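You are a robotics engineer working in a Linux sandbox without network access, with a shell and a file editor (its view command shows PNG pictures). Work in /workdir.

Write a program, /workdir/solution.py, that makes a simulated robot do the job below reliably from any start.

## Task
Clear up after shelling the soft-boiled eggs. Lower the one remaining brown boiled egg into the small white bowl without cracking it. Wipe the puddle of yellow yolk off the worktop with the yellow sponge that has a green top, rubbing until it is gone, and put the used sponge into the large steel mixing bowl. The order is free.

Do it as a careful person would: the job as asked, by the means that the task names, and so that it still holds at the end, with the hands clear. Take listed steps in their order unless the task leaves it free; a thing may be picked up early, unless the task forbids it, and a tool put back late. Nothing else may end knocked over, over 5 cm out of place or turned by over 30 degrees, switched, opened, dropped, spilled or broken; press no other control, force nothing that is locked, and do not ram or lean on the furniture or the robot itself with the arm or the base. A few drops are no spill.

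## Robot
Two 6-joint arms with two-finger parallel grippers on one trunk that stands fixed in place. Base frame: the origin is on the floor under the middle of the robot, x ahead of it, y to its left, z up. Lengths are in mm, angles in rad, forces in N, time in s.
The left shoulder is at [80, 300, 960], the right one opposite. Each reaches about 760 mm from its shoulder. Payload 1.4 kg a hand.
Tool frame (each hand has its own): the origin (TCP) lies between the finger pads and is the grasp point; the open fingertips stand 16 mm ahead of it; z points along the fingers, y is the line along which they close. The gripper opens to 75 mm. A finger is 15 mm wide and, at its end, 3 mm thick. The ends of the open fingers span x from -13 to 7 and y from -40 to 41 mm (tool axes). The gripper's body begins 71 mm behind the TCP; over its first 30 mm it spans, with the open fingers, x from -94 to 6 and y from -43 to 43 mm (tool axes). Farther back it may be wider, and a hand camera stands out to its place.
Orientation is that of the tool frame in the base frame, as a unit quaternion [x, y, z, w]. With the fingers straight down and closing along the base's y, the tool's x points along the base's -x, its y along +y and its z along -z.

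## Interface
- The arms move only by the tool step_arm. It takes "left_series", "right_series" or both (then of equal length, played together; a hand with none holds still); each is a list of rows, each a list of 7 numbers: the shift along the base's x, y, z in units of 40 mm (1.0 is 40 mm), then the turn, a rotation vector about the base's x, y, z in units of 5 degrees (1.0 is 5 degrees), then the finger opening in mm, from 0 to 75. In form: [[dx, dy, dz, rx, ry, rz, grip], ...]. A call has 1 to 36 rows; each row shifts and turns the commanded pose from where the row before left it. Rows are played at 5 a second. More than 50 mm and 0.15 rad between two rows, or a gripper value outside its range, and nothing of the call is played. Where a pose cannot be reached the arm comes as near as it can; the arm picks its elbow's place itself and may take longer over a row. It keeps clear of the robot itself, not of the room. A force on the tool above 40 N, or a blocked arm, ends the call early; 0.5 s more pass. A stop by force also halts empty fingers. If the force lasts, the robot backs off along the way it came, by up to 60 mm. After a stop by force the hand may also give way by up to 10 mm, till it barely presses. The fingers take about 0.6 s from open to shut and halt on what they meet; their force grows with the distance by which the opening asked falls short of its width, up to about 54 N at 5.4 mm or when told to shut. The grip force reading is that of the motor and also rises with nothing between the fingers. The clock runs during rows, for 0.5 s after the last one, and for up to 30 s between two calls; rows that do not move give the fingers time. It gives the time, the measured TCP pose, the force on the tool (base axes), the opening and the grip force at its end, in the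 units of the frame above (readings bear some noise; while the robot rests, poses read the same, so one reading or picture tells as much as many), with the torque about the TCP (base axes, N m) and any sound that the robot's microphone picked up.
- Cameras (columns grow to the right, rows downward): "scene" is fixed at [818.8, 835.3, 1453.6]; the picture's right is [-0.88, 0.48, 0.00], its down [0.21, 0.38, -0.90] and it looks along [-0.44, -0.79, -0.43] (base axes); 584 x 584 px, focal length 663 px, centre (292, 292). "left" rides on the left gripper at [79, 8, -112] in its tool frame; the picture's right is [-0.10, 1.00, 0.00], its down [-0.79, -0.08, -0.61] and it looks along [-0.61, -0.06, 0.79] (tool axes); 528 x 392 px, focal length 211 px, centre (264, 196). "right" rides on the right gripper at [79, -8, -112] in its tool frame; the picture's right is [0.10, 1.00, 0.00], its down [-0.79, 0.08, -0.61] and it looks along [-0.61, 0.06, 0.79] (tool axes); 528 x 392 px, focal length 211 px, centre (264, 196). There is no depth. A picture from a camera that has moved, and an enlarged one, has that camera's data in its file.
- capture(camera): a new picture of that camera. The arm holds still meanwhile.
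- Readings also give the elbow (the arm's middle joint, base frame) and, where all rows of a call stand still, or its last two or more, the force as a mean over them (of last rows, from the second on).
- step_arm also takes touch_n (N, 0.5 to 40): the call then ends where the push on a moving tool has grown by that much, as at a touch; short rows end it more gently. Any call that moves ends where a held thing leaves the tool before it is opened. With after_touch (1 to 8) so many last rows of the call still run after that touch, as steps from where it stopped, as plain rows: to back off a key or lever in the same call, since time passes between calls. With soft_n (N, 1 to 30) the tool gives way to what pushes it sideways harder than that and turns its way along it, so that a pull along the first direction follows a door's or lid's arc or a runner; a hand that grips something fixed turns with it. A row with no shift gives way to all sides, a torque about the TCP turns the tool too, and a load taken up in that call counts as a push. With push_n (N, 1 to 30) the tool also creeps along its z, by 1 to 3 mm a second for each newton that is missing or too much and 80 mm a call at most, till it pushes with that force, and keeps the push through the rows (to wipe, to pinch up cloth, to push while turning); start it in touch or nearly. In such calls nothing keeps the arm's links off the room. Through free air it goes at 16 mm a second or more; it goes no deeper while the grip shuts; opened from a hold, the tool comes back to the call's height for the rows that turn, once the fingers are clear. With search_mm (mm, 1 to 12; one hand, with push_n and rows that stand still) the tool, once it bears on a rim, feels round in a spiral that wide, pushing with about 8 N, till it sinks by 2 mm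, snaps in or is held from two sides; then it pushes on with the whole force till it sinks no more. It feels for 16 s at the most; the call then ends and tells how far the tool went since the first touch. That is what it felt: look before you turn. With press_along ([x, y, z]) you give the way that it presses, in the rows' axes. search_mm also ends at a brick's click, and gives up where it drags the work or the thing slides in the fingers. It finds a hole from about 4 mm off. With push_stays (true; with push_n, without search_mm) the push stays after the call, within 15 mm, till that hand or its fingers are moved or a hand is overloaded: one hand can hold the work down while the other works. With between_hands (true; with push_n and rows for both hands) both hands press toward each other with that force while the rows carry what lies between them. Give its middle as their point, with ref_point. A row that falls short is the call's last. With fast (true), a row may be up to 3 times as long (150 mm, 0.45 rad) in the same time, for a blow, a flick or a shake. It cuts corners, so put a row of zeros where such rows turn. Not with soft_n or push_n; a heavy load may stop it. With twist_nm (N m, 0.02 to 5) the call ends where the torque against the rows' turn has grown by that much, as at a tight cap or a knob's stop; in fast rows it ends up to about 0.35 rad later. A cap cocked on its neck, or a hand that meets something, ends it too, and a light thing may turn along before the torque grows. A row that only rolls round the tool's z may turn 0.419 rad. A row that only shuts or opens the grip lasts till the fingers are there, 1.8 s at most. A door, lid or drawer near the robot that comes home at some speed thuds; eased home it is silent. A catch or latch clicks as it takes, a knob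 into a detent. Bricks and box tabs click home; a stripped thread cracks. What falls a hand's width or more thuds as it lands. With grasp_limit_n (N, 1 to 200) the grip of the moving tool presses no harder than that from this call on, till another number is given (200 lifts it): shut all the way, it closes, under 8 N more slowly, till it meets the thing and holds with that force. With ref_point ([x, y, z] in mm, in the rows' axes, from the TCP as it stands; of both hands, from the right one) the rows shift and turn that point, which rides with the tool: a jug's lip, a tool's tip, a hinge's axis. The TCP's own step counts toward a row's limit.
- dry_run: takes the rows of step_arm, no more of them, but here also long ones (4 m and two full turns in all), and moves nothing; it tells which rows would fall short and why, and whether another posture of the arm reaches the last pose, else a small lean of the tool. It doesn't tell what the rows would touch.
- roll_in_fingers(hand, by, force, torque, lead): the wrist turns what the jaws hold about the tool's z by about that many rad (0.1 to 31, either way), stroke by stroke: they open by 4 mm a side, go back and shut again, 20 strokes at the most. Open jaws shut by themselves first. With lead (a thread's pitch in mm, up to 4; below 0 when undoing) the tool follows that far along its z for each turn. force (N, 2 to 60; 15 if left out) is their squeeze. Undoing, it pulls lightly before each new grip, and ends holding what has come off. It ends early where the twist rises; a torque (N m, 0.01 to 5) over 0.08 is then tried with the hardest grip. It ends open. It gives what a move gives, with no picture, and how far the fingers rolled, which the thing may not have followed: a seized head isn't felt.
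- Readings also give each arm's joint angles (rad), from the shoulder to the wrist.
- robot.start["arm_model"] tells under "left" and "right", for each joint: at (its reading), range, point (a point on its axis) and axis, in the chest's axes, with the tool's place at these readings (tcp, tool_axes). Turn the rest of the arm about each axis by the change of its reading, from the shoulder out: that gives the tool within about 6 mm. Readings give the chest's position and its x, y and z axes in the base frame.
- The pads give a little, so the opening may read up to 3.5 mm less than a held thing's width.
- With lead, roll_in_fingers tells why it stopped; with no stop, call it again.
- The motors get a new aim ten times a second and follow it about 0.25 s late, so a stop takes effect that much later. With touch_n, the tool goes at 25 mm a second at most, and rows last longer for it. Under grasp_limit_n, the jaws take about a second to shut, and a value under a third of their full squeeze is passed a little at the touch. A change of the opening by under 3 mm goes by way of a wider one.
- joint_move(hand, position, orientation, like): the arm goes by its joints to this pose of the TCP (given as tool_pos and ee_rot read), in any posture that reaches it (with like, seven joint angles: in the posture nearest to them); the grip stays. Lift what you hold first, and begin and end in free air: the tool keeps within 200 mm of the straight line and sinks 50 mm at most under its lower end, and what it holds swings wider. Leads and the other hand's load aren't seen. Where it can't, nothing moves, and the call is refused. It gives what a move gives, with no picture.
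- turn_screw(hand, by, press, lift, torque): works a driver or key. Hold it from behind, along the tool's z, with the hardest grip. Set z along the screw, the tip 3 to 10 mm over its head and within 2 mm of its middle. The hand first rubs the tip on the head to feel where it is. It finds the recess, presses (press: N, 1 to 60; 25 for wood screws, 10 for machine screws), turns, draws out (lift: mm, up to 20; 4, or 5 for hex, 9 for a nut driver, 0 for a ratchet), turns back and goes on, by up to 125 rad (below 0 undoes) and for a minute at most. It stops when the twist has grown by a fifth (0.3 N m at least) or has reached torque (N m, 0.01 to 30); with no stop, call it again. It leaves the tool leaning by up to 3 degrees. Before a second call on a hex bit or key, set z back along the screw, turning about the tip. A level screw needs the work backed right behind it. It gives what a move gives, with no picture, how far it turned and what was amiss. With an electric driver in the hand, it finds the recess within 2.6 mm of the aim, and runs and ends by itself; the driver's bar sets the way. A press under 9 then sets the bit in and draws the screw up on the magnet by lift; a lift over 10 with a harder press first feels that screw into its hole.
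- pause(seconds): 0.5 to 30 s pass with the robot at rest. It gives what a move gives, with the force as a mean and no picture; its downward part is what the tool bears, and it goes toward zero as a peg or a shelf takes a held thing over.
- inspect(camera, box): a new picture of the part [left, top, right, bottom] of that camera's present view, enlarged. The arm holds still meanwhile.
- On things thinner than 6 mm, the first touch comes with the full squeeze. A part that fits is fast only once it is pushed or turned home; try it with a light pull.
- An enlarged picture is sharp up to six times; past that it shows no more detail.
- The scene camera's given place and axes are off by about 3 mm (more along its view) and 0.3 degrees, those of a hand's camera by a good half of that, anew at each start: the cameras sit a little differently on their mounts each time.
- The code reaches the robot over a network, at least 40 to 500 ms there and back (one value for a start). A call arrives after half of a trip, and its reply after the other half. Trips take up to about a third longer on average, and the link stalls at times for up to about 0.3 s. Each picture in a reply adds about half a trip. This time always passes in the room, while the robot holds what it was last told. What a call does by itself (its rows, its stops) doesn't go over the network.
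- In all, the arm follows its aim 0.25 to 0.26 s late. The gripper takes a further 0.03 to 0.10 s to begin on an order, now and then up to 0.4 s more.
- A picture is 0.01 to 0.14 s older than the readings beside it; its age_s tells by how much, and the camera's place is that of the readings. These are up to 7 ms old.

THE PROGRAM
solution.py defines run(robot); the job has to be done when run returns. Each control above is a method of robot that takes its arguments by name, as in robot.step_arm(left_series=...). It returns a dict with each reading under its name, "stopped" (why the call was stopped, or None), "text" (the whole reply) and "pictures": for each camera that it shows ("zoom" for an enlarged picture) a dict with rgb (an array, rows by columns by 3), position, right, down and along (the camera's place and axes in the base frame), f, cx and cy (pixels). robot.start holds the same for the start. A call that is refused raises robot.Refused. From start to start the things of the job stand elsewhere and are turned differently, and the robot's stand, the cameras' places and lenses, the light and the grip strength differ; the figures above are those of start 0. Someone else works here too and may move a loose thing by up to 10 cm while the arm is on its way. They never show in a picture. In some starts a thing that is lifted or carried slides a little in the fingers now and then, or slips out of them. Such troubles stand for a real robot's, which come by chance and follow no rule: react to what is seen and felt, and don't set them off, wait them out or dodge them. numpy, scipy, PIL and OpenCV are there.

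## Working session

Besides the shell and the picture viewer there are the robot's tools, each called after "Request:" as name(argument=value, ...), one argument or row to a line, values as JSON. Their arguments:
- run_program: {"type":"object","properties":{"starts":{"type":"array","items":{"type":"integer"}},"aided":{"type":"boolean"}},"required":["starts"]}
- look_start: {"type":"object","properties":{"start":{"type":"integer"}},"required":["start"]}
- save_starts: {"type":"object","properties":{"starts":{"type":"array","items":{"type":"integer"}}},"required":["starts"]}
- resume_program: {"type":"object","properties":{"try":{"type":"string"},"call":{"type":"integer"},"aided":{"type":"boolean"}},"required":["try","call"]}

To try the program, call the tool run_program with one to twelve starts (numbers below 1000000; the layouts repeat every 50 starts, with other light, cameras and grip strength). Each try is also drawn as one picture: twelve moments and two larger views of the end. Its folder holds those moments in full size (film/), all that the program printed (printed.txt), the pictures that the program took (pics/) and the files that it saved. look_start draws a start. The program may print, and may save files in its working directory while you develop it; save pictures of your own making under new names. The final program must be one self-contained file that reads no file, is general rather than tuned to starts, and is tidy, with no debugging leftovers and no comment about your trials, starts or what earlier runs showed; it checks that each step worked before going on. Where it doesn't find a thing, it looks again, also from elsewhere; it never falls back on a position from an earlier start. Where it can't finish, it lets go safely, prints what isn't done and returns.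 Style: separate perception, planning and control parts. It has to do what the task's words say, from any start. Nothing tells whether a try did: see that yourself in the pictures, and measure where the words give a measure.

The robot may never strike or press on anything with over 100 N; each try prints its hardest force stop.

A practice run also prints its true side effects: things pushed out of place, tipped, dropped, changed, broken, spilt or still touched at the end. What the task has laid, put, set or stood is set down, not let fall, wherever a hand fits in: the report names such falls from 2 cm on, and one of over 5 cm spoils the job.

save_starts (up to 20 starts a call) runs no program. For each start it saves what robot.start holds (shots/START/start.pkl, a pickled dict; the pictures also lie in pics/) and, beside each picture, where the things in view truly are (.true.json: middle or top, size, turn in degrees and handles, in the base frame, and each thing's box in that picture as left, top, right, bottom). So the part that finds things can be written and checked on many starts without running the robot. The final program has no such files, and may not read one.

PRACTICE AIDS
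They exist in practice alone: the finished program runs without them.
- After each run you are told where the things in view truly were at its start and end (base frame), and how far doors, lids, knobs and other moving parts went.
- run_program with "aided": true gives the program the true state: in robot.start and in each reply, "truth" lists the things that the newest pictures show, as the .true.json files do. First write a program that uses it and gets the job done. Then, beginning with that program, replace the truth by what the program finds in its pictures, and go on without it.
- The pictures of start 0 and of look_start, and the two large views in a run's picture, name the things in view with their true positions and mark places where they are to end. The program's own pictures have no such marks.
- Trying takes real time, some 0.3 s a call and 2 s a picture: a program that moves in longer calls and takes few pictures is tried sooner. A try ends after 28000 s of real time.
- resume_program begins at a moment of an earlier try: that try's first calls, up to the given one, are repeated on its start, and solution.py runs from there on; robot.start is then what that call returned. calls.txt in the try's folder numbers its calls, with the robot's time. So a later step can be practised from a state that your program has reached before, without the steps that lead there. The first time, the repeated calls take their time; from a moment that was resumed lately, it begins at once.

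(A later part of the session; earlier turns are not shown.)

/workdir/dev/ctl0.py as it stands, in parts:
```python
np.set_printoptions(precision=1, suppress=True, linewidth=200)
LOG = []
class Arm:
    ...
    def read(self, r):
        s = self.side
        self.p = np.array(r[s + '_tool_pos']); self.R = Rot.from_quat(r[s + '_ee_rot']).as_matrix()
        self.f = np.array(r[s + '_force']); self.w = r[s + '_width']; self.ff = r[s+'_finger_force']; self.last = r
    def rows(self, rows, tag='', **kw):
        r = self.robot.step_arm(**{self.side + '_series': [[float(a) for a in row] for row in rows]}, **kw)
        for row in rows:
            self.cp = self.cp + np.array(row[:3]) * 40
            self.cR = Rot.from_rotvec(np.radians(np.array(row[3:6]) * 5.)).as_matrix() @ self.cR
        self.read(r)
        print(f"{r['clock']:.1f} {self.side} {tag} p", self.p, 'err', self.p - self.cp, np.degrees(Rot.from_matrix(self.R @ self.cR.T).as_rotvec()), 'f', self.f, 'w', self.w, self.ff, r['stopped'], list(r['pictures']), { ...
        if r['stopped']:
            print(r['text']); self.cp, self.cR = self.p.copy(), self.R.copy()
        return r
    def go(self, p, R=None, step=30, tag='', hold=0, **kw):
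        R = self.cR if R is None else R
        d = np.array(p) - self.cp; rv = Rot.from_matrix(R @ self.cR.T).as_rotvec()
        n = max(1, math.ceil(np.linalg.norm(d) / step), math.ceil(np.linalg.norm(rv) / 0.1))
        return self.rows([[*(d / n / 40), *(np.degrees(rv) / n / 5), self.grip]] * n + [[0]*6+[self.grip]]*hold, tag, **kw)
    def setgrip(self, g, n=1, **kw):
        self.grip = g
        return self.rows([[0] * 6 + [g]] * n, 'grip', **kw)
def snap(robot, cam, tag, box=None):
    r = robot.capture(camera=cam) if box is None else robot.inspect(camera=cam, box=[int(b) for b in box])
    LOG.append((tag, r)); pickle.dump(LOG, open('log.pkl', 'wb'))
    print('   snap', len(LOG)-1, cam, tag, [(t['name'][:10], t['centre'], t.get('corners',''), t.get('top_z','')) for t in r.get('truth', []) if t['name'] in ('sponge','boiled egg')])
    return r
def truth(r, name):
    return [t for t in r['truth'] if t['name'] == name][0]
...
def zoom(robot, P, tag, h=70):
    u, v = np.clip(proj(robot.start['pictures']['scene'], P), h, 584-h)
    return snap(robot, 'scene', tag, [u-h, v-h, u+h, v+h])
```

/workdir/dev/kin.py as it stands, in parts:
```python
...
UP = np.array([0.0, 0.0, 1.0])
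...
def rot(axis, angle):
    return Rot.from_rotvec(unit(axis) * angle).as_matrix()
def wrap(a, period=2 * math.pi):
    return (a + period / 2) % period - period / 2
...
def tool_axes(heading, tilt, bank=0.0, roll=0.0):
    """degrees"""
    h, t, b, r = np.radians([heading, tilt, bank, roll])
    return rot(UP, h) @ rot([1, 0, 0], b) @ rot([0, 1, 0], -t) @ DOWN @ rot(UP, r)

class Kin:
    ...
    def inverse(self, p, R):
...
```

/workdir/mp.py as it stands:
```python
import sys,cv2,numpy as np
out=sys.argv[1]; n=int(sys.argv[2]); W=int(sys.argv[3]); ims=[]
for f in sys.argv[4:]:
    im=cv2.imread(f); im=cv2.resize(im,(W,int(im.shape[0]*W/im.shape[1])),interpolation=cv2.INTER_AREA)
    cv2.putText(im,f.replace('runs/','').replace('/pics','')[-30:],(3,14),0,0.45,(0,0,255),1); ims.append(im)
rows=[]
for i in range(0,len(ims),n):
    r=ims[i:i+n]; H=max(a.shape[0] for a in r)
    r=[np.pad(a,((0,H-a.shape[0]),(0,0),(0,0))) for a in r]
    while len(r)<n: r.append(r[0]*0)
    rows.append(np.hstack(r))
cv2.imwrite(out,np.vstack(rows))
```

View /workdir/tmp/a.png

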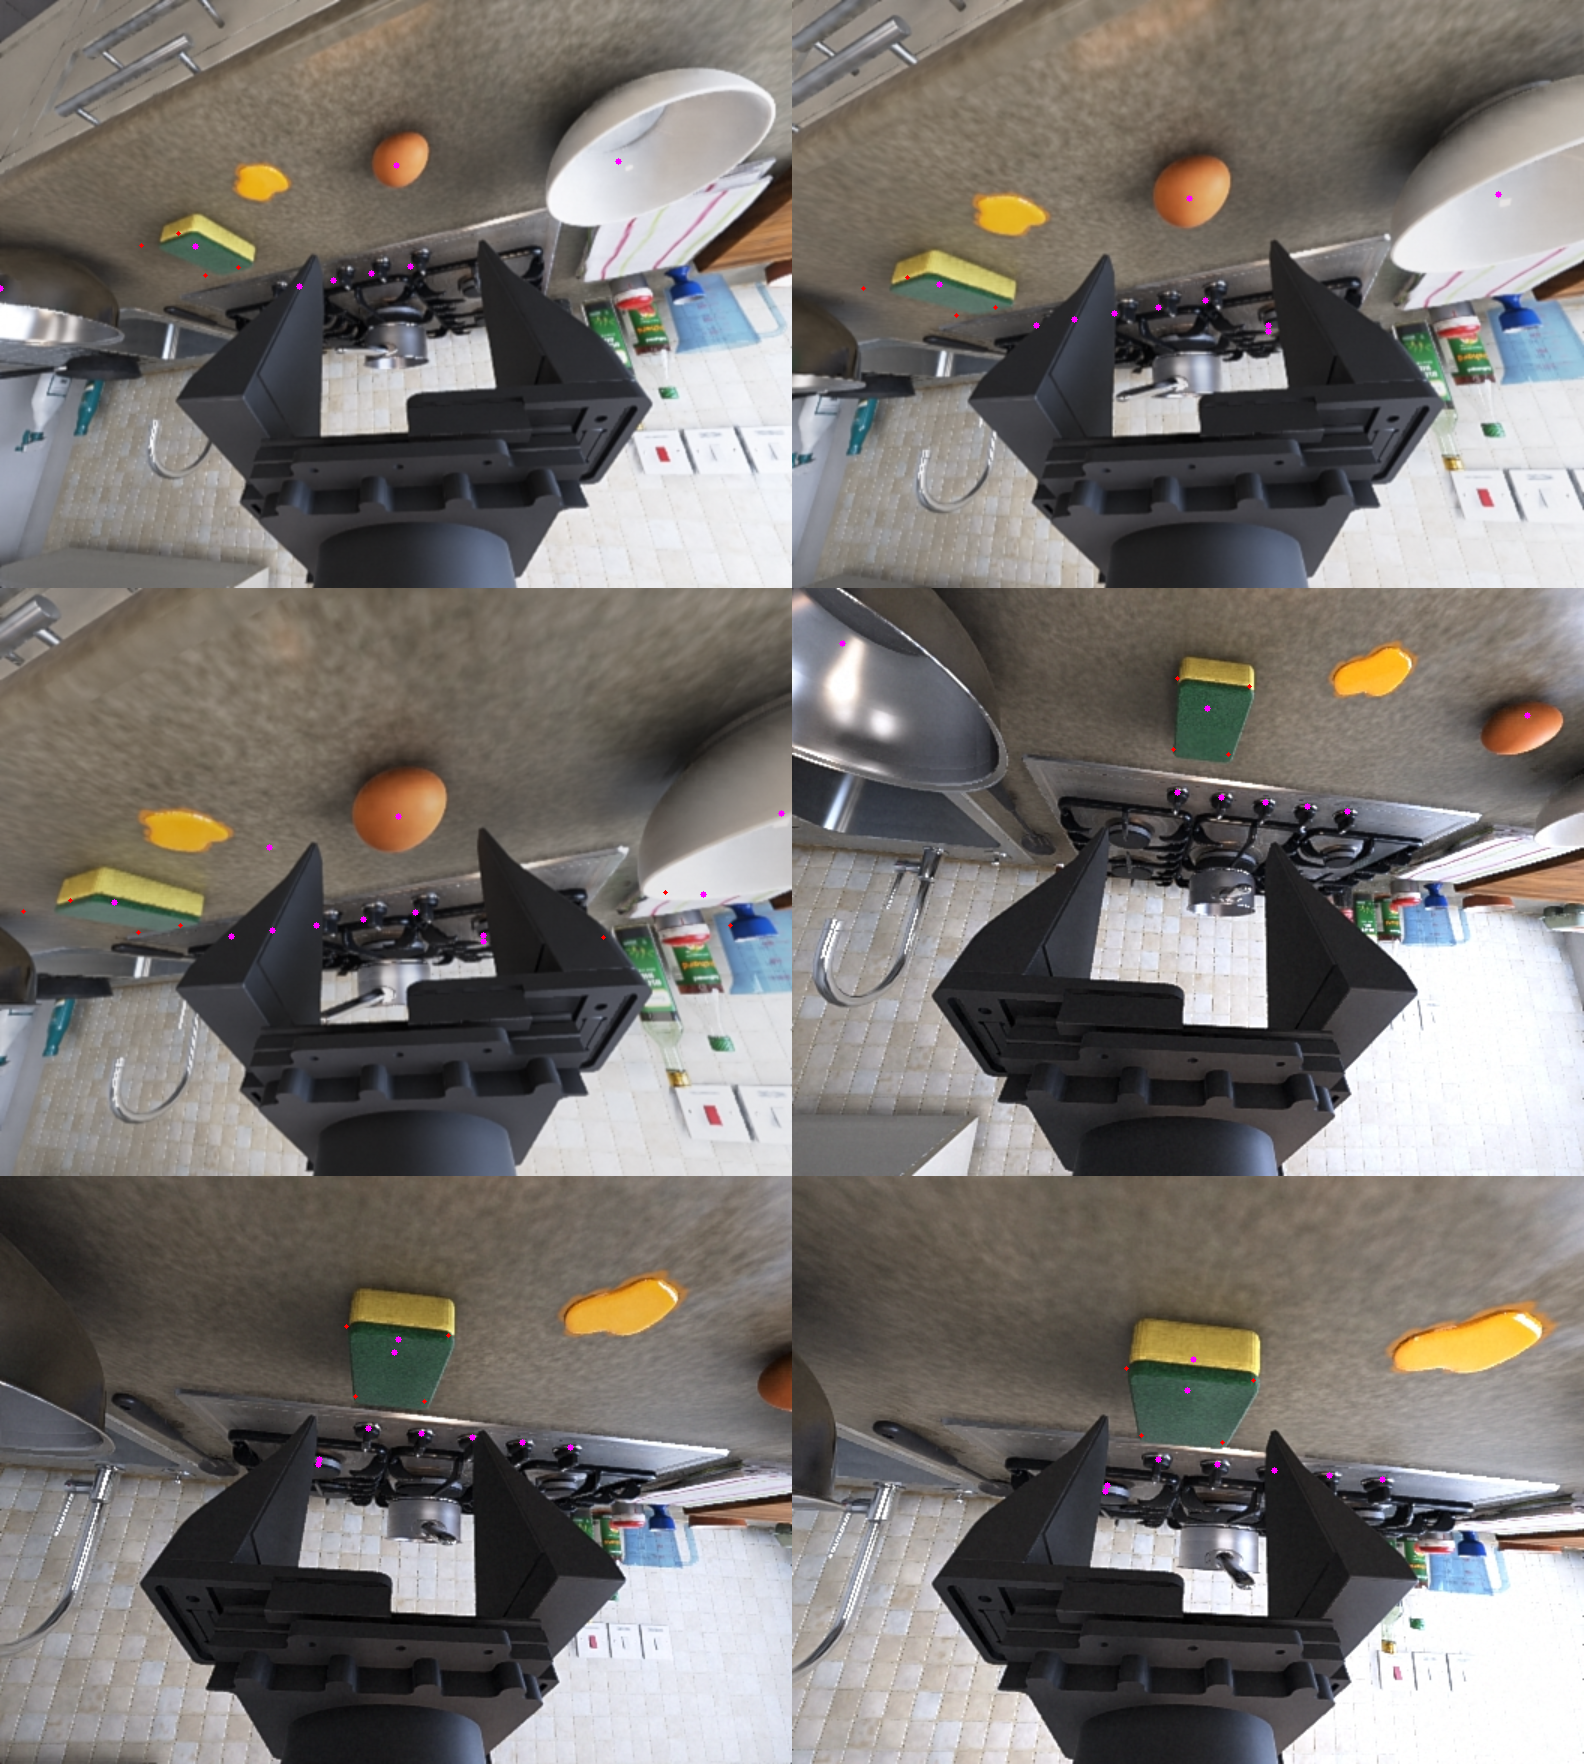

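```bash
cd /workdir; cat >> dev/ctl0.py <<'E'
def onplane(c, u, v, z):
    d = c['along'] + c['right'] * (u - c['cx']) / c['f'] + c['down'] * (v - c['cy']) / c['f']
    return c['position'] + d * (z - c['position'][2]) / d[2]
def settle(a, p, n=2):
    for i in range(n):
        e = np.array(p) - a.p
        if np.linalg.norm(e) < 2: break
        a.go(a.cp + e, tag='settle')
E
cat > dev/e2.py <<'E'
def run(robot):
    L, R = Arm(robot, 'left'), Arm(robot, 'right')
    egg = np.array(truth(robot.start, 'boiled egg')['centre']); sp = np.array(truth(robot.start, 'sponge')['centre'])
    bowl = np.array(truth(robot.start, 'cereal bowl')['centre']); mix = np.array(truth(robot.start, 'steel mixing bowl')['centre'])
    yolk = onplane(robot.start['pictures']['scene'], 260, 373, 900); print('yolk', yolk)
    for a in (L, R):
        a.go(a.cp + [-20, 0, 140], tag='up')
    A = tool_axes(5, 35)
    L.go(egg - 100 * A[:, 2], A)
    L.go(egg - 50 * A[:, 2], A, step=15)
    L.go(egg + [0,0,8], A, step=8); settle(L, egg+[0,0,4])
    snap(robot, 'left', 'at egg')
    L.setgrip(0, n=6, grasp_limit_n=8); print(L.last['text'])
    snap(robot, 'left', 'egg held')
    L.go(L.cp + [0, 0, 110], step=15); snap(robot, 'left', 'egg up')
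    L.go([bowl[0], bowl[1], 1030], step=20); snap(robot, 'left', 'egg over')
    L.go([bowl[0], bowl[1], 950], step=10); snap(robot, 'left', 'egg in')
    for i in range(7):
        L.go(L.cp + [0, 0, -4], hold=2)
    snap(robot, 'left', 'egg down'); zoom(robot, bowl, 'egg down', 100)
    L.setgrip(68, n=3); snap(robot, 'left', 'egg rel')
    L.go(L.cp + [-30, 0, 120], step=15); L.go([350, 350, 1080])
    B = tool_axes(2, 38)
    g = sp + [-10, 0, 6]
    R.go(sp + [-120, -20, 200], B)
    R.go(g - 70 * B[:, 2], B); settle(R, g - 70 * B[:, 2])
    R.go(g + [0,0,3], B, step=8); settle(R, g); snap(robot, 'right', 'at sp')
    for w in (60, 55, 50, 45):
        R.setgrip(w, n=3)
    snap(robot, 'right', 'sp held'); zoom(robot, sp, 'sp held')
    R.go(R.cp + [0, 0, 50], step=15); zoom(robot, sp, 'sp up')
    C = tool_axes(30, 38)
    R.go([yolk[0]-9, yolk[1]-5, 970], C); snap(robot, 'right', 'over yolk')
    R.go([yolk[0]-9, yolk[1]-5, 935], C, step=8)
    for i in range(6):
        R.go(R.cp + [0, 0, -4], hold=2)
    zoom(robot, yolk, 'pressed');snap(robot, 'right', 'pressed')
    for k in range(3):
        for d in (25, -50, 25):
            R.go(R.cp + [0, d, 0], step=12)
        R.go(R.cp + [0, 0, 70], step=20); zoom(robot, yolk, 'after')
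        if k == 0: snap(robot, 'right', 'after')
        if k < 2: R.go(R.cp - [0, 0, 70], step=10)
    R.go(R.cp + [0, 0, 90]); D = tool_axes(-8, 45)
    R.go([mix[0]-10, mix[1], 1070], D); snap(robot, 'right', 'over mix')
    R.go([mix[0]-10, mix[1], 990], D, step=10); zoom(robot, mix, 'in mix', 90)
    R.go([mix[0]-10, mix[1], 920], D, step=5, touch_n=6); zoom(robot, mix, 'in mix', 90); snap(robot, 'right', 'in mix')
    R.setgrip(75, n=3); zoom(robot, mix, 'rel', 90)
    R.go(R.cp + [0, 0, 130], step=15); zoom(robot, mix, 'rel', 90)
E
cat dev/kin.py dev/ctl0.py dev/e2.py > solution.py
```

```text
(no output)
```

Request:
run_program(
  starts=[1],
  aided=true,
)

```text
start 1: the program ran to its end; ended at 124 s after 85 calls; force stops 0; side effects: mixing bowl was pushed out of place; picture: runs/004_start1/film.png
truly, at the start (base frame, mm): boiled egg middle [560.0, 187.0, 920.0], turned -70.0 degrees; cereal bowl middle [609.0, 382.0, 934.0], turned 4.0 degrees; sponge middle [608.0, -102.0, 916.0]; steel mixing bowl middle [560.0, -372.0, 950.0], turned -60.0 degrees; back left burner knob middle [769.0, 147.0, 916.0], turned to 0.0 degrees (shut 0.0, open 150.0); front left burner knob middle [769.0, 81.0, 916.0], turned to 0.0 degrees (shut 0.0, open 150.0); top narrow unit drawer middle [790.0, 475.0, 778.0], slid to 0.0 (shut 0.0, open 660.0)
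truly, at the end (base frame, mm): boiled egg middle [619.0, 385.0, 928.0], turned -70.0 degrees; cereal bowl middle [610.0, 383.0, 934.0], turned 4.0 degrees; sponge middle [577.0, -371.0, 916.0]; steel mixing bowl middle [572.0, -540.0, 950.0], turned -55.0 degrees; back right burner knob middle [769.0, -117.0, 916.0], turned to 0.0 degrees (shut 0.0, open 150.0); slotted spoon middle [920.0, -390.0, 912.0], turned 0.0 degrees; medium burner cap middle [900.0, -191.0, 935.0], turned -90.0 degrees; front right burner knob middle [769.0, -51.0, 916.0], turned to 0.0 degrees (shut 0.0, open 150.0); medium burner crown middle [900.0, -190.0, 926.0], turned -90.0 degrees
truly, parts that move: back left burner knob turns from 0 (shut) to 150 (open) degrees: 0 at the start, 0 to 0 on the way, 0 at the end; front left burner knob turns from 0 (shut) to 150 (open) degrees: 0 at the start, 0 to 0 on the way, 0 at the end; top narrow unit drawer slides from 0 (shut) to 660 (open) mm: 0 at the start, 0 to 0 on the way, 0 at the end; middle burner knob turns from 0 (shut) to 150 (open) degrees: 0 at the start, 0 to 0 on the way, 0 at the end; front right burner knob turns from 0 (shut) to 150 (open) degrees: 0 at the start, 0 to 0 on the way, 0 at the end; back right burner knob turns from 0 (shut) to 150 (open) degrees: 0 at the start, 0 to 0 on the way, 0 at the end; top wide unit pan drawer slides from 0 (shut) to 660 (open) mm: 0 at the start, 0 to 0 on the way, 0 at the end; second narrow unit drawer slides from 0 (shut) to 660 (open) mm: 0 at the start, 0 to 0 on the way, 0 at the end
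520.0, -393.0, 929.0], [610.0, -405.0, 914.0]], 943.0)]
117.7 right  p [ 564.4 -370.3  923.9] err [14.4  1.7  3.9] [-0.2 -5.4  1. ] f [-0.1  0.4  0.3] w 45.7 5.9 stopped in row 6 (right hand): the force on the tool changed by as much as was asked; the commanded pose now lies on the row's line, as far along as the tool got [] {'stopped in row 6 (right hand)': "the force on the tool changed by as much as was asked; the commanded pose now lies on the row's line, as far along as the tool got"}
clock: 117.7
left_tool_pos: [356.1, 349.9, 1073.4]
left_ee_rot: [-0.042, 0.951, 0.016, 0.305]
left_force: [-0.6, -0.1, -0.4]
left_ft_torque: [0.03, -0.02, 0.0]
left_width: 68.6
left_finger_force: 0.0
left_joint angles: [-0.183, -0.243, 0.0, 1.738, 1.026, 1.52, -0.079]
left_elbow: [17.1, 291.9, 1216.0]
right_tool_pos: [564.4, -370.3, 923.9]
right_ee_rot: [0.057, 0.903, -0.022, 0.425]
right_force: [-0.1, 0.4, 0.3]
right_ft_torque: [0.02, 0.06, 0.01]
right_width: 45.7
right_finger_force: 5.9
right_joint angles: [-0.145, 0.38, 0.0, 1.812, 0.07, 1.546, -0.009]
right_elbow: [177.1, -317.1, 1204.8]
right joints allow a turn about the tool's z of: [2.094, -2.094]
chest position: [0.0, 0.1, 960.0]
chest axes: [[1.0, 0.0, 0.0], [0.0, 1.0, 0.0], [0.0, 0.0, 1.0]]
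stopped in row 6 (right hand): the force on the tool changed by as much as was asked; the commanded pose now lies on the row's line, as far along as the tool got
   snap 21 scene in mix [('boiled egg', [619.0, 385.0, 928.0], '', ''), ('sponge', [575.0, -371.0, 918.0], [[624.0, -345.0, 911.0], [535.0, -337.0, 918.0], [529.0, -396.0, 916.0], [617.0, -406.0, 909.0]], 938.0)]
   snap 22 right in mix [('boiled egg', [619.0, 385.0, 928.0], '', ''), ('sponge', [575.0, -371.0, 918.0], [[624.0, -345.0, 911.0], [535.0, -337.0, 918.0], [529.0, -396.0, 916.0], [617.0, -406.0, 909.0]], 938.0)]
120.4 right grip p [ 564.6 -370.3  924.1] err [0.2 0.  0.2] [ 0.  -0.   0.3] f [-0.6 -0.1  0.5] w 74.6 0.0 None [] {}
   snap 23 scene rel [('boiled egg', [619.0, 385.0, 928.0], '', ''), ('sponge', [577.0, -371.0, 916.0], [[624.0, -345.0, 903.0], [535.0, -336.0, 929.0], [529.0, -396.0, 929.0], [618.0, -405.0, 917.0]], 932.0)]
123.6 right  p [ 562.2 -369.3 1040.9] err [ -2.2   1.  -13. ] [0.3 1.8 0.2] f [-5.9  0.5 -3.7] w 74.6 0.1 None [] {}
   snap 24 scene rel [('boiled egg', [619.0, 385.0, 928.0], '', ''), ('sponge', [577.0, -371.0, 916.0], [[624.0, -345.0, 903.0], [535.0, -336.0, 929.0], [529.0, -396.0, 929.0], [618.0, -405.0, 917.0]], 932.0)]
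```

```bash
cd /workdir; grep -E "^[0-9]|snap" runs/004_start1/printed.txt | sed "s/ None \[\] {}//; s/, '', '')//; s/\.0//g; s/, \[\[.*//" | cut -c1-150 | head -104; python3 mp.py tmp/a.png 5 380 $(ls runs/004_start1/pics/*.png | tail -n +4 | head -21)
```

```text
1.7 left up p [ 378.5  297.8 1010.9] err [  1.5  -0.3 -14.7] [ 0.   1.  -0.1] f [-1.   0.4 -1.4] w 75 0
3.6 right up p [ 286.1 -300.2 1019.8] err [-0.3 -0.4 -4.8] [-0.   0.8 -0. ] f [ 0.2  0.6 -2.4] w 75 0
5.8 left  p [ 503.   184.  1000.1] err [ 0.1  2.  -1.8] [-0.2 -0.5 -0.4] f [-3.6  1.  -1. ] w 75 0
7.4 left  p [529.3 184.1 958.8] err [-2.1 -0.4 -2.2] [ 0.1 -0.6  0.1] f [-3.   0.3  1.1] w 75 0
9.5 left  p [556.3 186.5 921.6] err [-3.7 -0.5 -6.4] [0.4 0.2 0.1] f [-5.5  1.4 -0.5] w 75 0.1
10.6 left settle p [563.5 186.3 926.7] err [-0.2 -1.2 -3.7] [ 0.1 -0.6  0.1] f [-9.7  2.4 -2.3] w 75 0
11.6 left settle p [560.9 187.3 921.9] err [ 0.7 -0.9 -5.8] [ 0.2 -0.2  0. ] f [ 3.2 -0.8  1.9] w 75 0
   snap 0 left at egg [('boiled egg', [560, 187, 920], ('sponge', [608, -102, 916]
15.7 left grip p [559.9 187.3 919.7] err [-0.3 -0.9 -8. ] [0.3 0.1 0. ] f [-2.8  1.7  0.4] w 54.6 6.5
   snap 1 left egg held [('boiled egg', [560, 187, 920], ('sponge', [608, -102, 916]
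18.6 left  p [ 557.7  188.4 1030.1] err [-2.5  0.2 -7.6] [0.3 0.2 0. ] f [-9.   2.8 -6.7] w 54.6 6.6
   snap 2 left egg up [('boiled egg', [558, 188, 1031], ('sponge', [608, -102, 916]
21.9 left  p [ 607.1  381.4 1027.7] err [-1.9 -0.6 -2.3] [ 0.5 -0.8  0.3] f [-3.5 -1.2  0.1] w 54.6 6.4
   snap 3 left egg over [('boiled egg', [609, 383, 1029], ('sponge', [608, -102, 916]
24.8 left  p [606.2 381.2 930.1] err [ -2.8  -0.8 -19.9] [-0.   1.7  0.2] f [9.3 1.4 1.5] w 54.6 6.4
   snap 4 left egg in [('boiled egg', [606, 383, 930], ('sponge', [608, -102, 916]
26.7 left  p [607.2 381.3 928.3] err [ -1.8  -0.7 -17.7] [-0.1  1.4  0. ] f [ 7.3  1.1 -0.1] w 54.6 6.2
28.1 left  p [609.3 381.9 927.7] err [  0.3  -0.1 -14.3] [0.2 0.6 0.1] f [7.4 1.  1.6] w 54.6 6.4
29.6 left  p [611.  382.  927.5] err [  2.    0.  -10.5] [0.2 0.1 0.1] f [7.2 1.2 1.1] w 54.6 6.4
31 left  p [613.  382.3 927.4] err [ 4.   0.3 -6.6] [ 0.2 -0.6  0.1] f [7.9 1.5 3. ] w 54.6 6.8
32.4 left  p [614.4 382.5 927. ] err [ 5.4  0.5 -3. ] [ 0.4 -1.1  0.1] f [7.6 2.1 3.9] w 54.6 6.2
33.8 left  p [615.5 382.8 926.8] err [6.5 0.8 0.8] [ 0.3 -1.6  0. ] f [ 6.8 -0.4  4.2] w 54.6 5.9
35.4 left  p [617.4 382.8 926.3] err [8.4 0.8 4.3] [ 0.4 -2.4  0. ] f [7.4 0.5 4.3] w 54.6 5.9
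   snap 5 left egg down [('boiled egg', [618, 385, 928], ('sponge', [608, -102, 916]
   snap 6 scene egg down [('boiled egg', [618, 385, 928], ('sponge', [608, -102, 916]
38.1 left grip p [617.9 382.  927.9] err [8.9 0.  5.9] [ 0.2 -2.6 -0. ] f [ 1.3 -0.2  2.7] w 68.3 0.1
   snap 7 left egg rel [('boiled egg', [619, 386, 928], ('sponge', [608, -102, 916]
41.2 left  p [ 580.4  381.  1027.3] err [  1.4  -1.  -14.7] [-0.1  0.8  0.3] f [-6.2 -1.4 -4.3] w 68.6 0.1
43.7 left  p [ 356.4  349.5 1074.2] err [ 6.4 -0.5 -5.8] [ 0.3 -0.7  0.1] f [ 2.2 -0.8  3.5] w 68.6 0
46.7 right  p [ 487.3 -123.  1117.7] err [-0.7 -1.   1.7] [ 0.3 -0.2  0. ] f [2.9 1.5 2.9] w 75 0
48.8 right  p [ 555.6 -101.9  983.9] err [0.7 1.6 6.7] [ 0.2 -0.7 -0.2] f [0.1 1.7 1.5] w 75 0.1
49.8 right settle p [ 554.2 -103.6  971.3] err [-0.1  1.5  0.9] [-0.1 -0.1 -0.1] f [8.  4.6 2.8] w 75 0.2
50.9 right settle p [ 553.9 -104.4  974.1] err [-1.1  0.6 -2.2] [-0.   0.1 -0.2] f [-8.5 -3.2 -3.3] w 75 0
53.5 right  p [ 595.5 -101.4  927. ] err [-2.5  0.6  2. ] [-0.1  0.1 -0.2] f [-8.1 -4.2 -2.7] w 75 0
54.5 right settle p [ 597.9 -102.2  923.8] err [-2.6  0.4  3.8] [-0.  -0.1 -0.2] f [-4.7 -1.8  0.4] w 75 0
   snap 8 right at sp [('boiled egg', [619, 385, 928], ('sponge', [608, -102, 916]
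56.7 right grip p [ 599.7 -101.6  924.7] err [-0.8  1.   4.7] [ 0.1 -0.4 -0. ] f [-4.3 -1.   0.3] w 60.4 1.8
58.8 right grip p [ 600.7 -101.5  925.3] err [0.2 1.1 5.3] [ 0.2 -0.7 -0.1] f [1.3 0.7 2.1] w 55.9 4.3
60 right grip p [ 601.  -100.8  926.5] err [0.5 1.8 6.5] [ 0.2 -0.8 -0. ] f [7.9 3.2 2. ] w 53.2 3.5 stopped in row 1 (right hand): the held thing lef
61.2 right grip p [ 601.9 -100.7  927. ] err [0.9 0.1 0.5] [ 0.1 -0.1  0. ] f [5.6 3.1 0. ] w 48.1 10.4 stopped in row 1 (right hand): the held thing 
   snap 9 right sp held [('boiled egg', [619, 385, 928], ('sponge', [612, -102, 917]
   snap 10 scene sp held [('boiled egg', [619, 385, 928], ('sponge', [612, -102, 917]
64.6 right  p [ 601.1 -100.4  978.5] err [-0.8  0.3  1.5] [ 0.1 -0.4  0. ] f [10.6  6.1  4. ] w 44.3 7.1
   snap 11 scene sp up [('boiled egg', [619, 385, 928], ('sponge', [611, -102, 967]
66.2 right  p [600.  -99.2 976.7] err [  50.3 -119.7    6.7] [  0.5  -0.9 -27.6] f [-6.7 -2.3 -0.2] w 48.8 4.7 stopped in row 2 (right hand): the held
   snap 12 right over yolk [('boiled egg', [619, 385, 928], ('sponge', [610, -100, 966]
71.8 right  p [551.3  16.2 941.4] err [ 1.6 -4.3  6.4] [ 0.1 -0.4 -0.6] f [-12.5  -8.5  -2.5] w 44.5 6.8
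73.8 right  p [551.6  17.9 937.7] err [ 1.9 -2.6  6.7] [ 0.5 -0.4 -0.3] f [6.6 5.  2.4] w 44.3 7
75.7 right  p [550.   18.5 928.2] err [ 0.3 -2.   1.2] [ 0.1 -0.  -0.3] f [-1.8 -0.7 -0.7] w 45 5.9
76.8 right  p [550.4  18.2 928.9] err [ 0.7 -2.3  5.9] [ 0.2 -0.2 -0.4] f [8.4 5.1 2.3] w 48.6 5.3 stopped in row 2 (right hand): the held thing left 
78.2 right  p [551.6  18.7 926.3] err [1.2 0.5 1.4] [ 0.2 -0.2  0. ] f [5.  4.3 2.8] w 45.6 6.7
79.6 right  p [551.9  19.1 925.3] err [1.5 0.9 4.4] [ 0.3 -0.4  0.1] f [4.8 2.4 3.1] w 45.7 6.8
81 right  p [552.7  19.5 923.9] err [2.3 1.3 7. ] [ 0.6 -0.7 -0. ] f [4.7 3.8 3.8] w 45.7 7.3
   snap 13 scene pressed [('boiled egg', [619, 385, 928], ('sponge', [562, 20, 916]
   snap 14 right pressed [('boiled egg', [619, 385, 928], ('sponge', [562, 20, 916]
83.5 right  p [554.1  39.1 925.9] err [ 3.7 -4.1  9. ] [ 0.4 -1.3 -0.1] f [-8.7 -7.8  0.1] w 45.6 6.1
85.3 right  p [554.9   4.1 925. ] err [ 4.5 10.9  8.1] [ 2.1 -1.7  0.4] f [6.1 4.7 3.5] w 45.7 6.8
86.8 right  p [554.   13.6 925.6] err [ 3.6 -4.6  8.7] [ 0.4 -1.1 -0.1] f [-4.3 -4.5  1.4] w 45.6 6.5
88.4 right  p [549.4  15.8 990. ] err [-1.  -2.4  3.1] [ 0.1 -0.4  0.1] f [-12.1  -8.1  -5.4] w 45.6 6.2
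   snap 15 scene after [('boiled egg', [619, 385, 928], ('sponge', [559, 17, 979]
   snap 16 right after [('boiled egg', [619, 385, 928], ('sponge', [559, 17, 979]
91.6 right  p [552.9  18.7 924.6] err [2.5 0.5 7.7] [ 0.4 -0.7  0.2] f [10.   7.2  4.6] w 45.7 6.8
93 right  p [552.7  39.3 926.3] err [ 2.3 -3.9  9.4] [ 0.3 -1.1 -0.1] f [-9.4 -8.6 -1.5] w 45.6 6.1
94.9 right  p [554.2   4.5 924.8] err [ 3.8 11.3  7.9] [ 2.1 -1.7  0.4] f [8.1 5.9 2.9] w 45.7 6.5
96.3 right  p [553.6  14.8 925.5] err [ 3.2 -3.4  8.6] [ 0.3 -1.1 -0.1] f [-7.3 -6.9 -1.1] w 45.6 6.4
97.9 right  p [549.8  14.6 990.4] err [-0.6 -3.6  3.5] [-0.  -0.4  0.1] f [-10.9  -8.6  -4.6] w 45.6 6.1
   snap 17 scene after [('boiled egg', [619, 385, 928], ('sponge', [560, 16, 979]
100.6 right  p [554.   18.3 924.3] err [3.6 0.1 7.4] [ 0.5 -1.   0.1] f [8.8 4.2 4.5] w 45.7 6.3
102 right  p [553.8  41.  926.2] err [ 3.4 -2.2  9.3] [ 0.4 -1.3 -0.1] f [-10.7  -8.9  -1.7] w 45.6 6.8
103.9 right  p [554.4   5.  925.1] err [ 4.  11.8  8.2] [ 2.1 -1.7  0.4] f [7.2 6.4 4. ] w 45.6 6.8
105.3 right  p [553.7  13.2 925.9] err [ 3.3 -5.   9. ] [ 0.6 -1.1 -0. ] f [-9.4 -7.3 -1.5] w 45.6 6.4
107 right  p [550.7  14.8 989. ] err [ 0.3 -3.4  2.1] [ 0.1 -0.5  0.1] f [-10.6  -7.4  -5.3] w 45.6 6.2
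   snap 18 scene after [('boiled egg', [619, 385, 928], ('sponge', [561, 16, 978]
108.5 right  p [ 552.1   15.9 1000.4] err [  1.7  -2.3 -76.5] [ 0.1 -0.7  0.1] f [1.2 0.7 1. ] w 45.6 5.7
112.2 right  p [ 549.5 -369.7  990.6] err [ -0.5   2.3 -79.4] [0.5 0.3 0.4] f [-3.9  0.5 -1.4] w 45.6 5.8
   snap 19 right over mix [('boiled egg', [619, 385, 928], ('sponge', [561, -370, 983]
115.1 right  p [ 556.2 -370.   927.8] err [  6.2   2.  -62.2] [ 0.2 -2.4  0.8] f [0.7 0.5 3.1] w 45.6 6.1
   snap 20 scene in mix [('boiled egg', [619, 385, 928], ('sponge', [568, -370, 922]
117.7 right  p [ 564.4 -370.3  923.9] err [14.4  1.7  3.9] [-0.2 -5.4  1. ] f [-0.1  0.4  0.3] w 45.7 5.9 stopped in row 6 (right hand): the force on 
   snap 21 scene in mix [('boiled egg', [619, 385, 928], ('sponge', [575, -371, 918]
   snap 22 right in mix [('boiled egg', [619, 385, 928], ('sponge', [575, -371, 918]
120.4 right grip p [ 564.6 -370.3  924.1] err [0.2 0.  0.2] [ 0.  -0.   0.3] f [-0.6 -0.1  0.5] w 74.6 0
   snap 23 scene rel [('boiled egg', [619, 385, 928], ('sponge', [577, -371, 916]
123.6 right  p [ 562.2 -369.3 1040.9] err [ -2.2   1.  -13. ] [0.3 1.8 0.2] f [-5.9  0.5 -3.7] w 74.6 0.1
   snap 24 scene rel [('boiled egg', [619, 385, 928], ('sponge', [577, -371, 916]
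```

View /workdir/tmp/a.png

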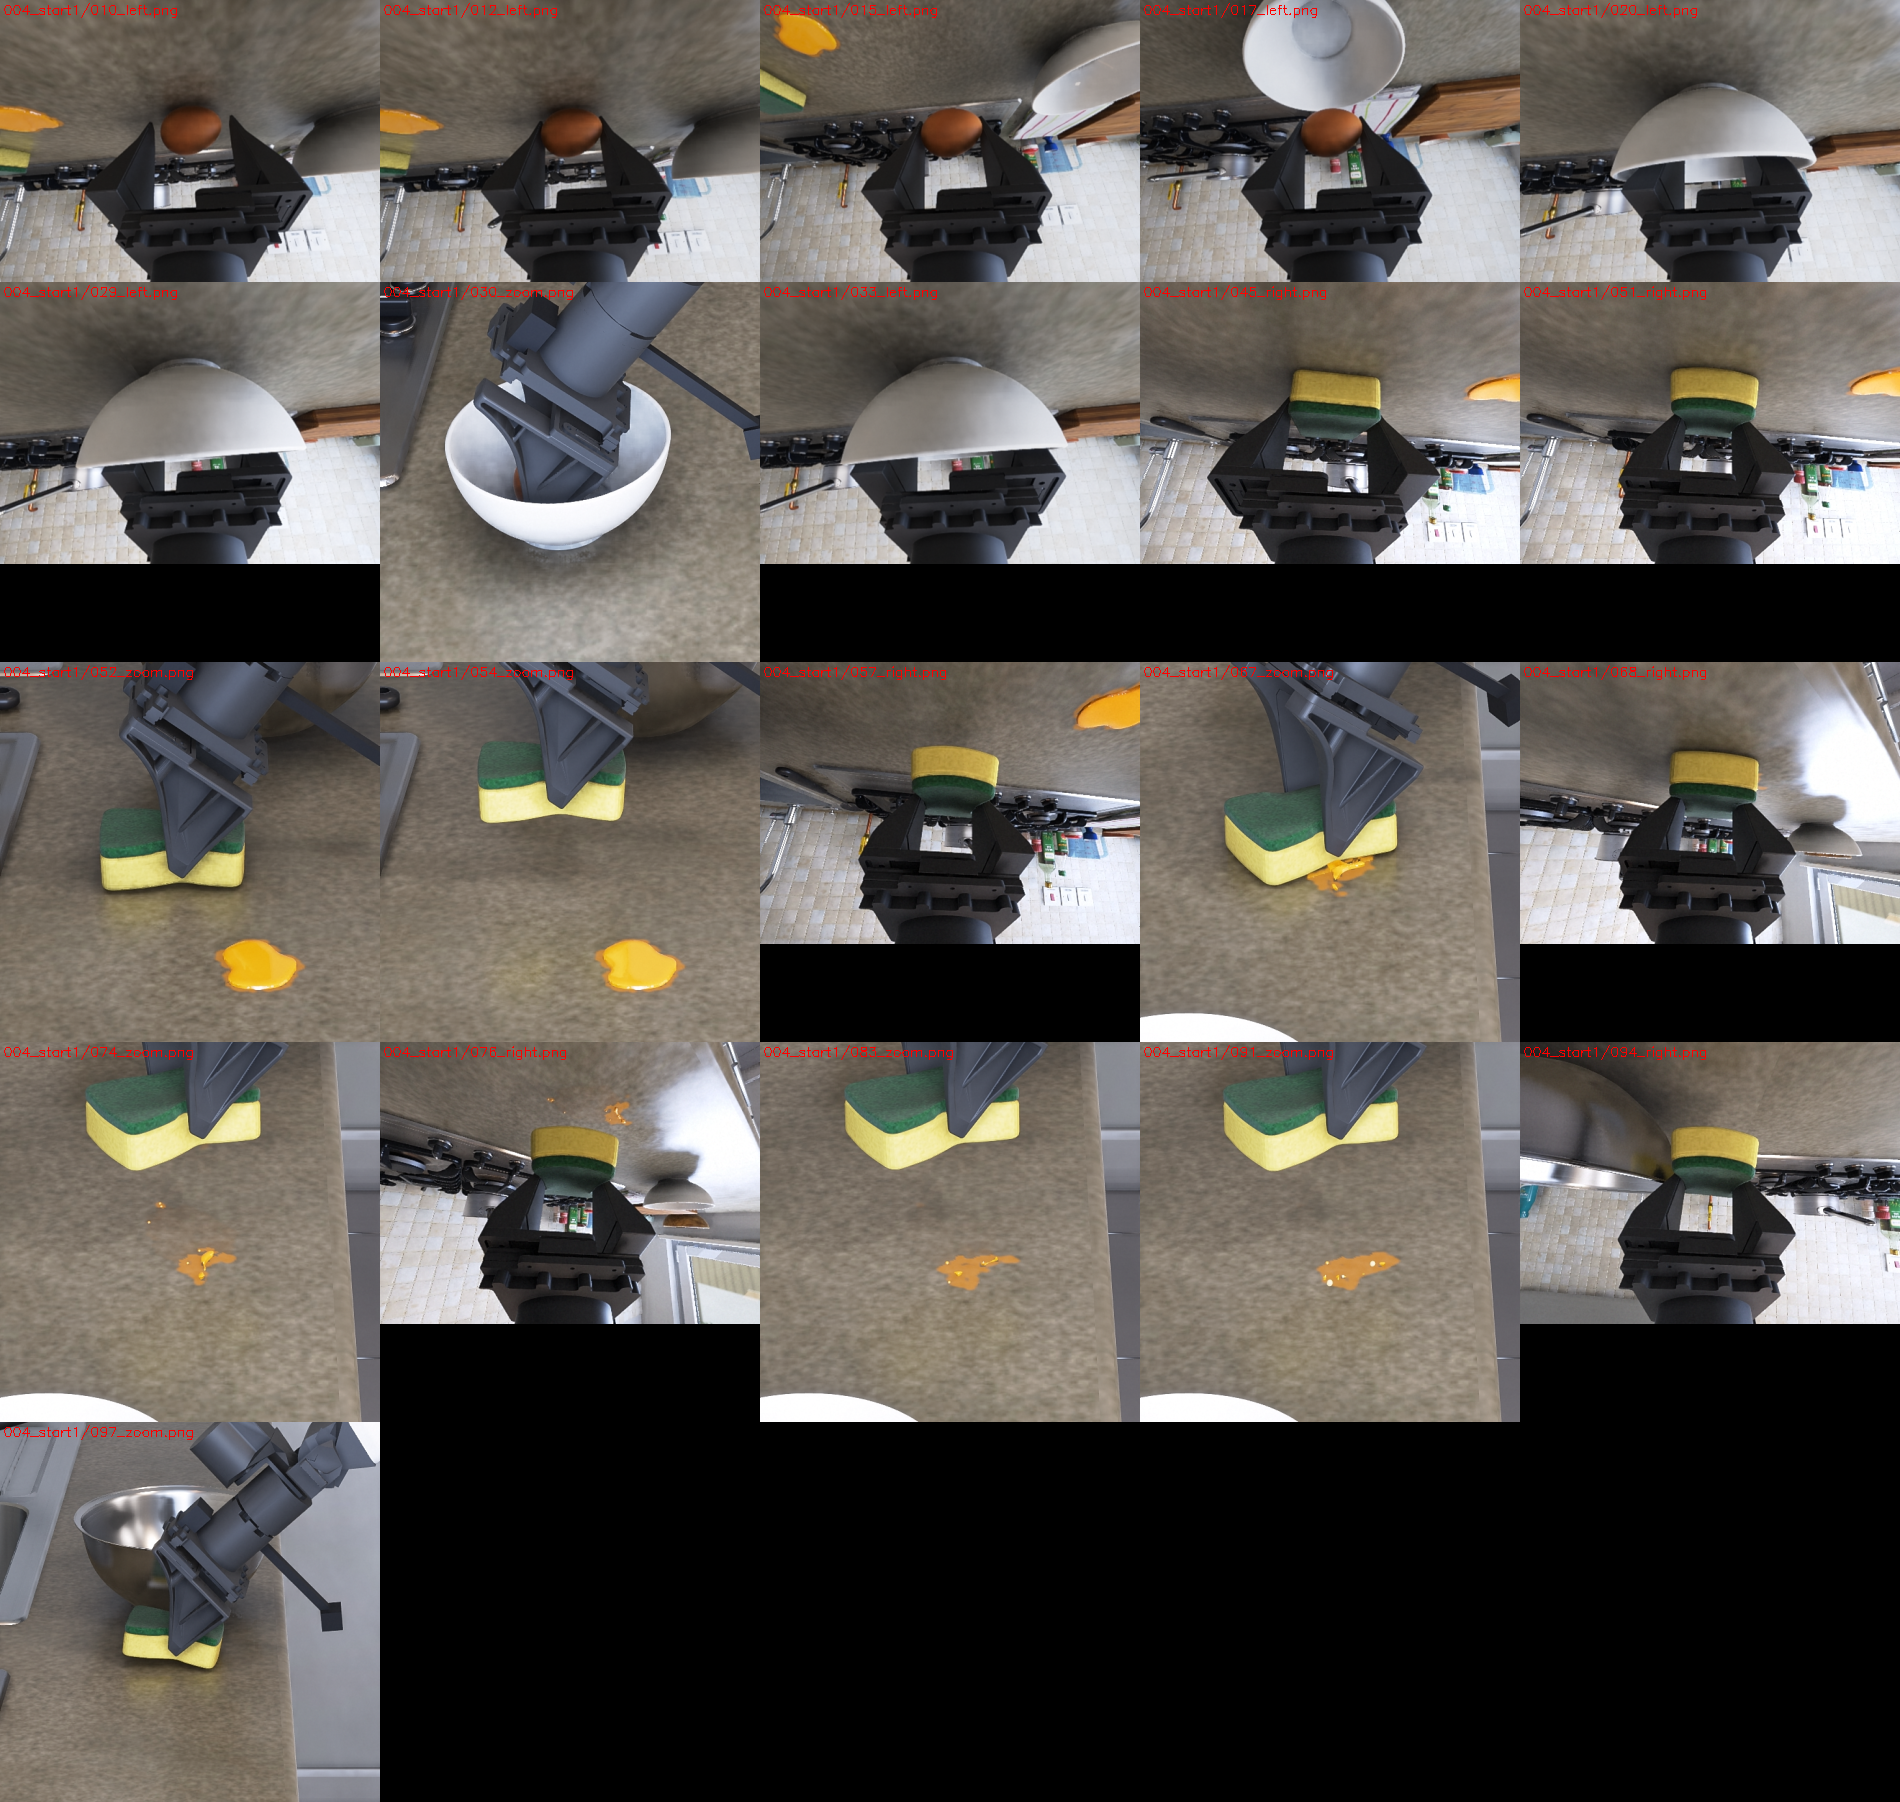

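```bash
cd /workdir; grep -m1 "^stopped in row" runs/004_start1/printed.txt; python3 - <<'E'
s=open('dev/ctl0.py').read()
a=s.index('        print(f"{r[\'clock\']'); b=s.index('        return r\n    def go')
s=s[:a]+'''        extra = {k:v for k,v in r.items() if isinstance(v,str) and k not in ('text','stopped')}
        print(f"{r['clock']:.0f} {self.side[0]} {tag} p", self.p, 'e', self.p - self.cp, np.degrees(Rot.from_matrix(self.R @ self.cR.T).as_rotvec()), 'fz', self.f[2], 'w', self.w, self.ff, spstate(r), extra or '')
        if r['stopped']: self.cp, self.cR = self.p.copy(), self.R.copy()
        POSE[self.side] = (self.p, self.R, self.w)
'''+s[b:]
s=s.replace("LOG = []","LOG = []; POSE = {}").replace("LOG.append((tag, r))","r['pose'] = dict(POSE); LOG.append((tag, r))")
a=s.index("    print('   snap'"); b=s.index("    return r\ndef truth")
s=s[:a]+s[b:]
s=s.replace("        d = np.array(p) - self.cp;","        assert self.kin.inverse(np.array(p,float), R) is not None, (p, tag)\n        d = np.array(p) - self.cp;")
s+='''
def sppose(r):
    t = truth(r, 'sponge'); c = np.array(t['corners']); a, b = c[0]-c[1], c[2]-c[1]
    d = a if np.linalg.norm(a[:2]) > np.linalg.norm(b[:2]) else b
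    return np.array(t['centre']), wrap(math.degrees(math.atan2(d[1], d[0])) - 20, 180) + 20, t['top_z']
def spstate(r):
    try: c, y, t = sppose(r); return f'sp {c} {y:.0f} {t:.0f}'
    except Exception: return ''
'''
open('dev/ctl0.py','w').write(s)
E
cat > dev/e3.py <<'E'
def run(robot):
    L, R = Arm(robot, 'left'), Arm(robot, 'right')
    sp, yaw, _ = sppose(robot.start); mix = np.array(truth(robot.start, 'steel mixing bowl')['centre'])
    yolk = onplane(robot.start['pictures']['scene'], 228, 381, 900); print('yolk', yolk)
    for a in (L, R):
        a.go(a.cp + [-20, 0, 135], tag='up')
    A = tool_axes(45, 50)
    R.grip = 35
    R.go([450, -150, 1060], tool_axes(25, 35))
    R.go(sp + [-40, -30, 110], A)
    tip = np.array([sp[0], sp[1], 932]); off = lambda A: A @ [3, 0, 16]
    R.go(tip - off(A) + [0, 0, 25], A)
    for i in range(5): R.go(R.cp + [0, 0, -9], step=5)
    zoom(robot, sp + [0,0,40], 'press', 110); snap(robot, 'right', 'press')
    tip = R.cp + off(A)
    for i in range(3):
        tip = tip + [-15, -5, 0]; R.go(tip - off(A), step=5, tag='drag')
    for i in range(4):
        A = tool_axes(45 - 18 * (i + 1), 50); R.go(tip - off(A), A, tag='twist')
    zoom(robot, sp + [-90,0,80], 'twisted', 130)
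    R.go(R.cp + [-30, 0, 100]); R.grip = 75
    sp, yaw, _ = sppose(R.last)
    if abs(yaw - 25) > 45: return
    B = tool_axes(yaw, 40); g = sp + [0, 0, 6] - 12 * rot(UP, math.radians(yaw))[:, 0]
    R.go(g - 70 * B[:, 2], B); R.go(g - 40 * B[:, 2], step=8)
    R.go(g + R.cp - R.p, step=8)
    R.setgrip(0, n=4, grasp_limit_n=8); zoom(robot, sp, 'g8', 50)
    R.setgrip(0, n=4, grasp_limit_n=12); zoom(robot, sp, 'g12', 50)
    R.go(R.cp + [0, 0, 45], step=15); zoom(robot, sp, 'sp up', 50)
    C = tool_axes(20, 40); side = C[:, 1]; c = yolk - 12 * rot(UP, math.radians(20))[:, 0]
    R.go(c - 50 * side + [0,0,55], C); R.go(c - 50 * side + [0,0,10], step=8)
    for k in range(3):
        R.go(c + 50 * side + [0,0,10], step=15, tag='wipe')
        R.go(c - 50 * side + [0,0,10], step=15, tag='wipe')
        R.go(R.cp + [-20, 0, 50], step=20); R.go(c + [-85,-30,110]); zoom(robot, yolk, 'after', 50); snap(robot, 'right', 'after')
        if k < 2: R.go(c - 50 * side + [0,0,55], C); R.go(c - 50 * side + [0,0,10], step=8)
    D = tool_axes(-7, 42)
    R.go([450, -100, 1060], tool_axes(10, 42))
    R.go([mix[0]-50, mix[1]+5, 1055], D); snap(robot, 'right', 'over mix'); zoom(robot, mix+[-40,0,80], 'over mix', 100)
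    R.go([mix[0]-22, mix[1]+3, 990], D, step=10)
    for i in range(6): R.go(R.cp + [0, 0, -10], step=5)
    zoom(robot, mix+[-40,0,50], 'in mix', 90); snap(robot, 'right', 'in mix')
    R.setgrip(75, n=3)
    R.go(R.cp + [-20, 0, 130], step=15); zoom(robot, mix, 'rel', 90); snap(robot, 'right', 'rel')
E
cat dev/kin.py dev/ctl0.py dev/e3.py > solution.py
```

```text
stopped in row 1 (right hand): the held thing left the tool; the commanded pose is now the measured one
```

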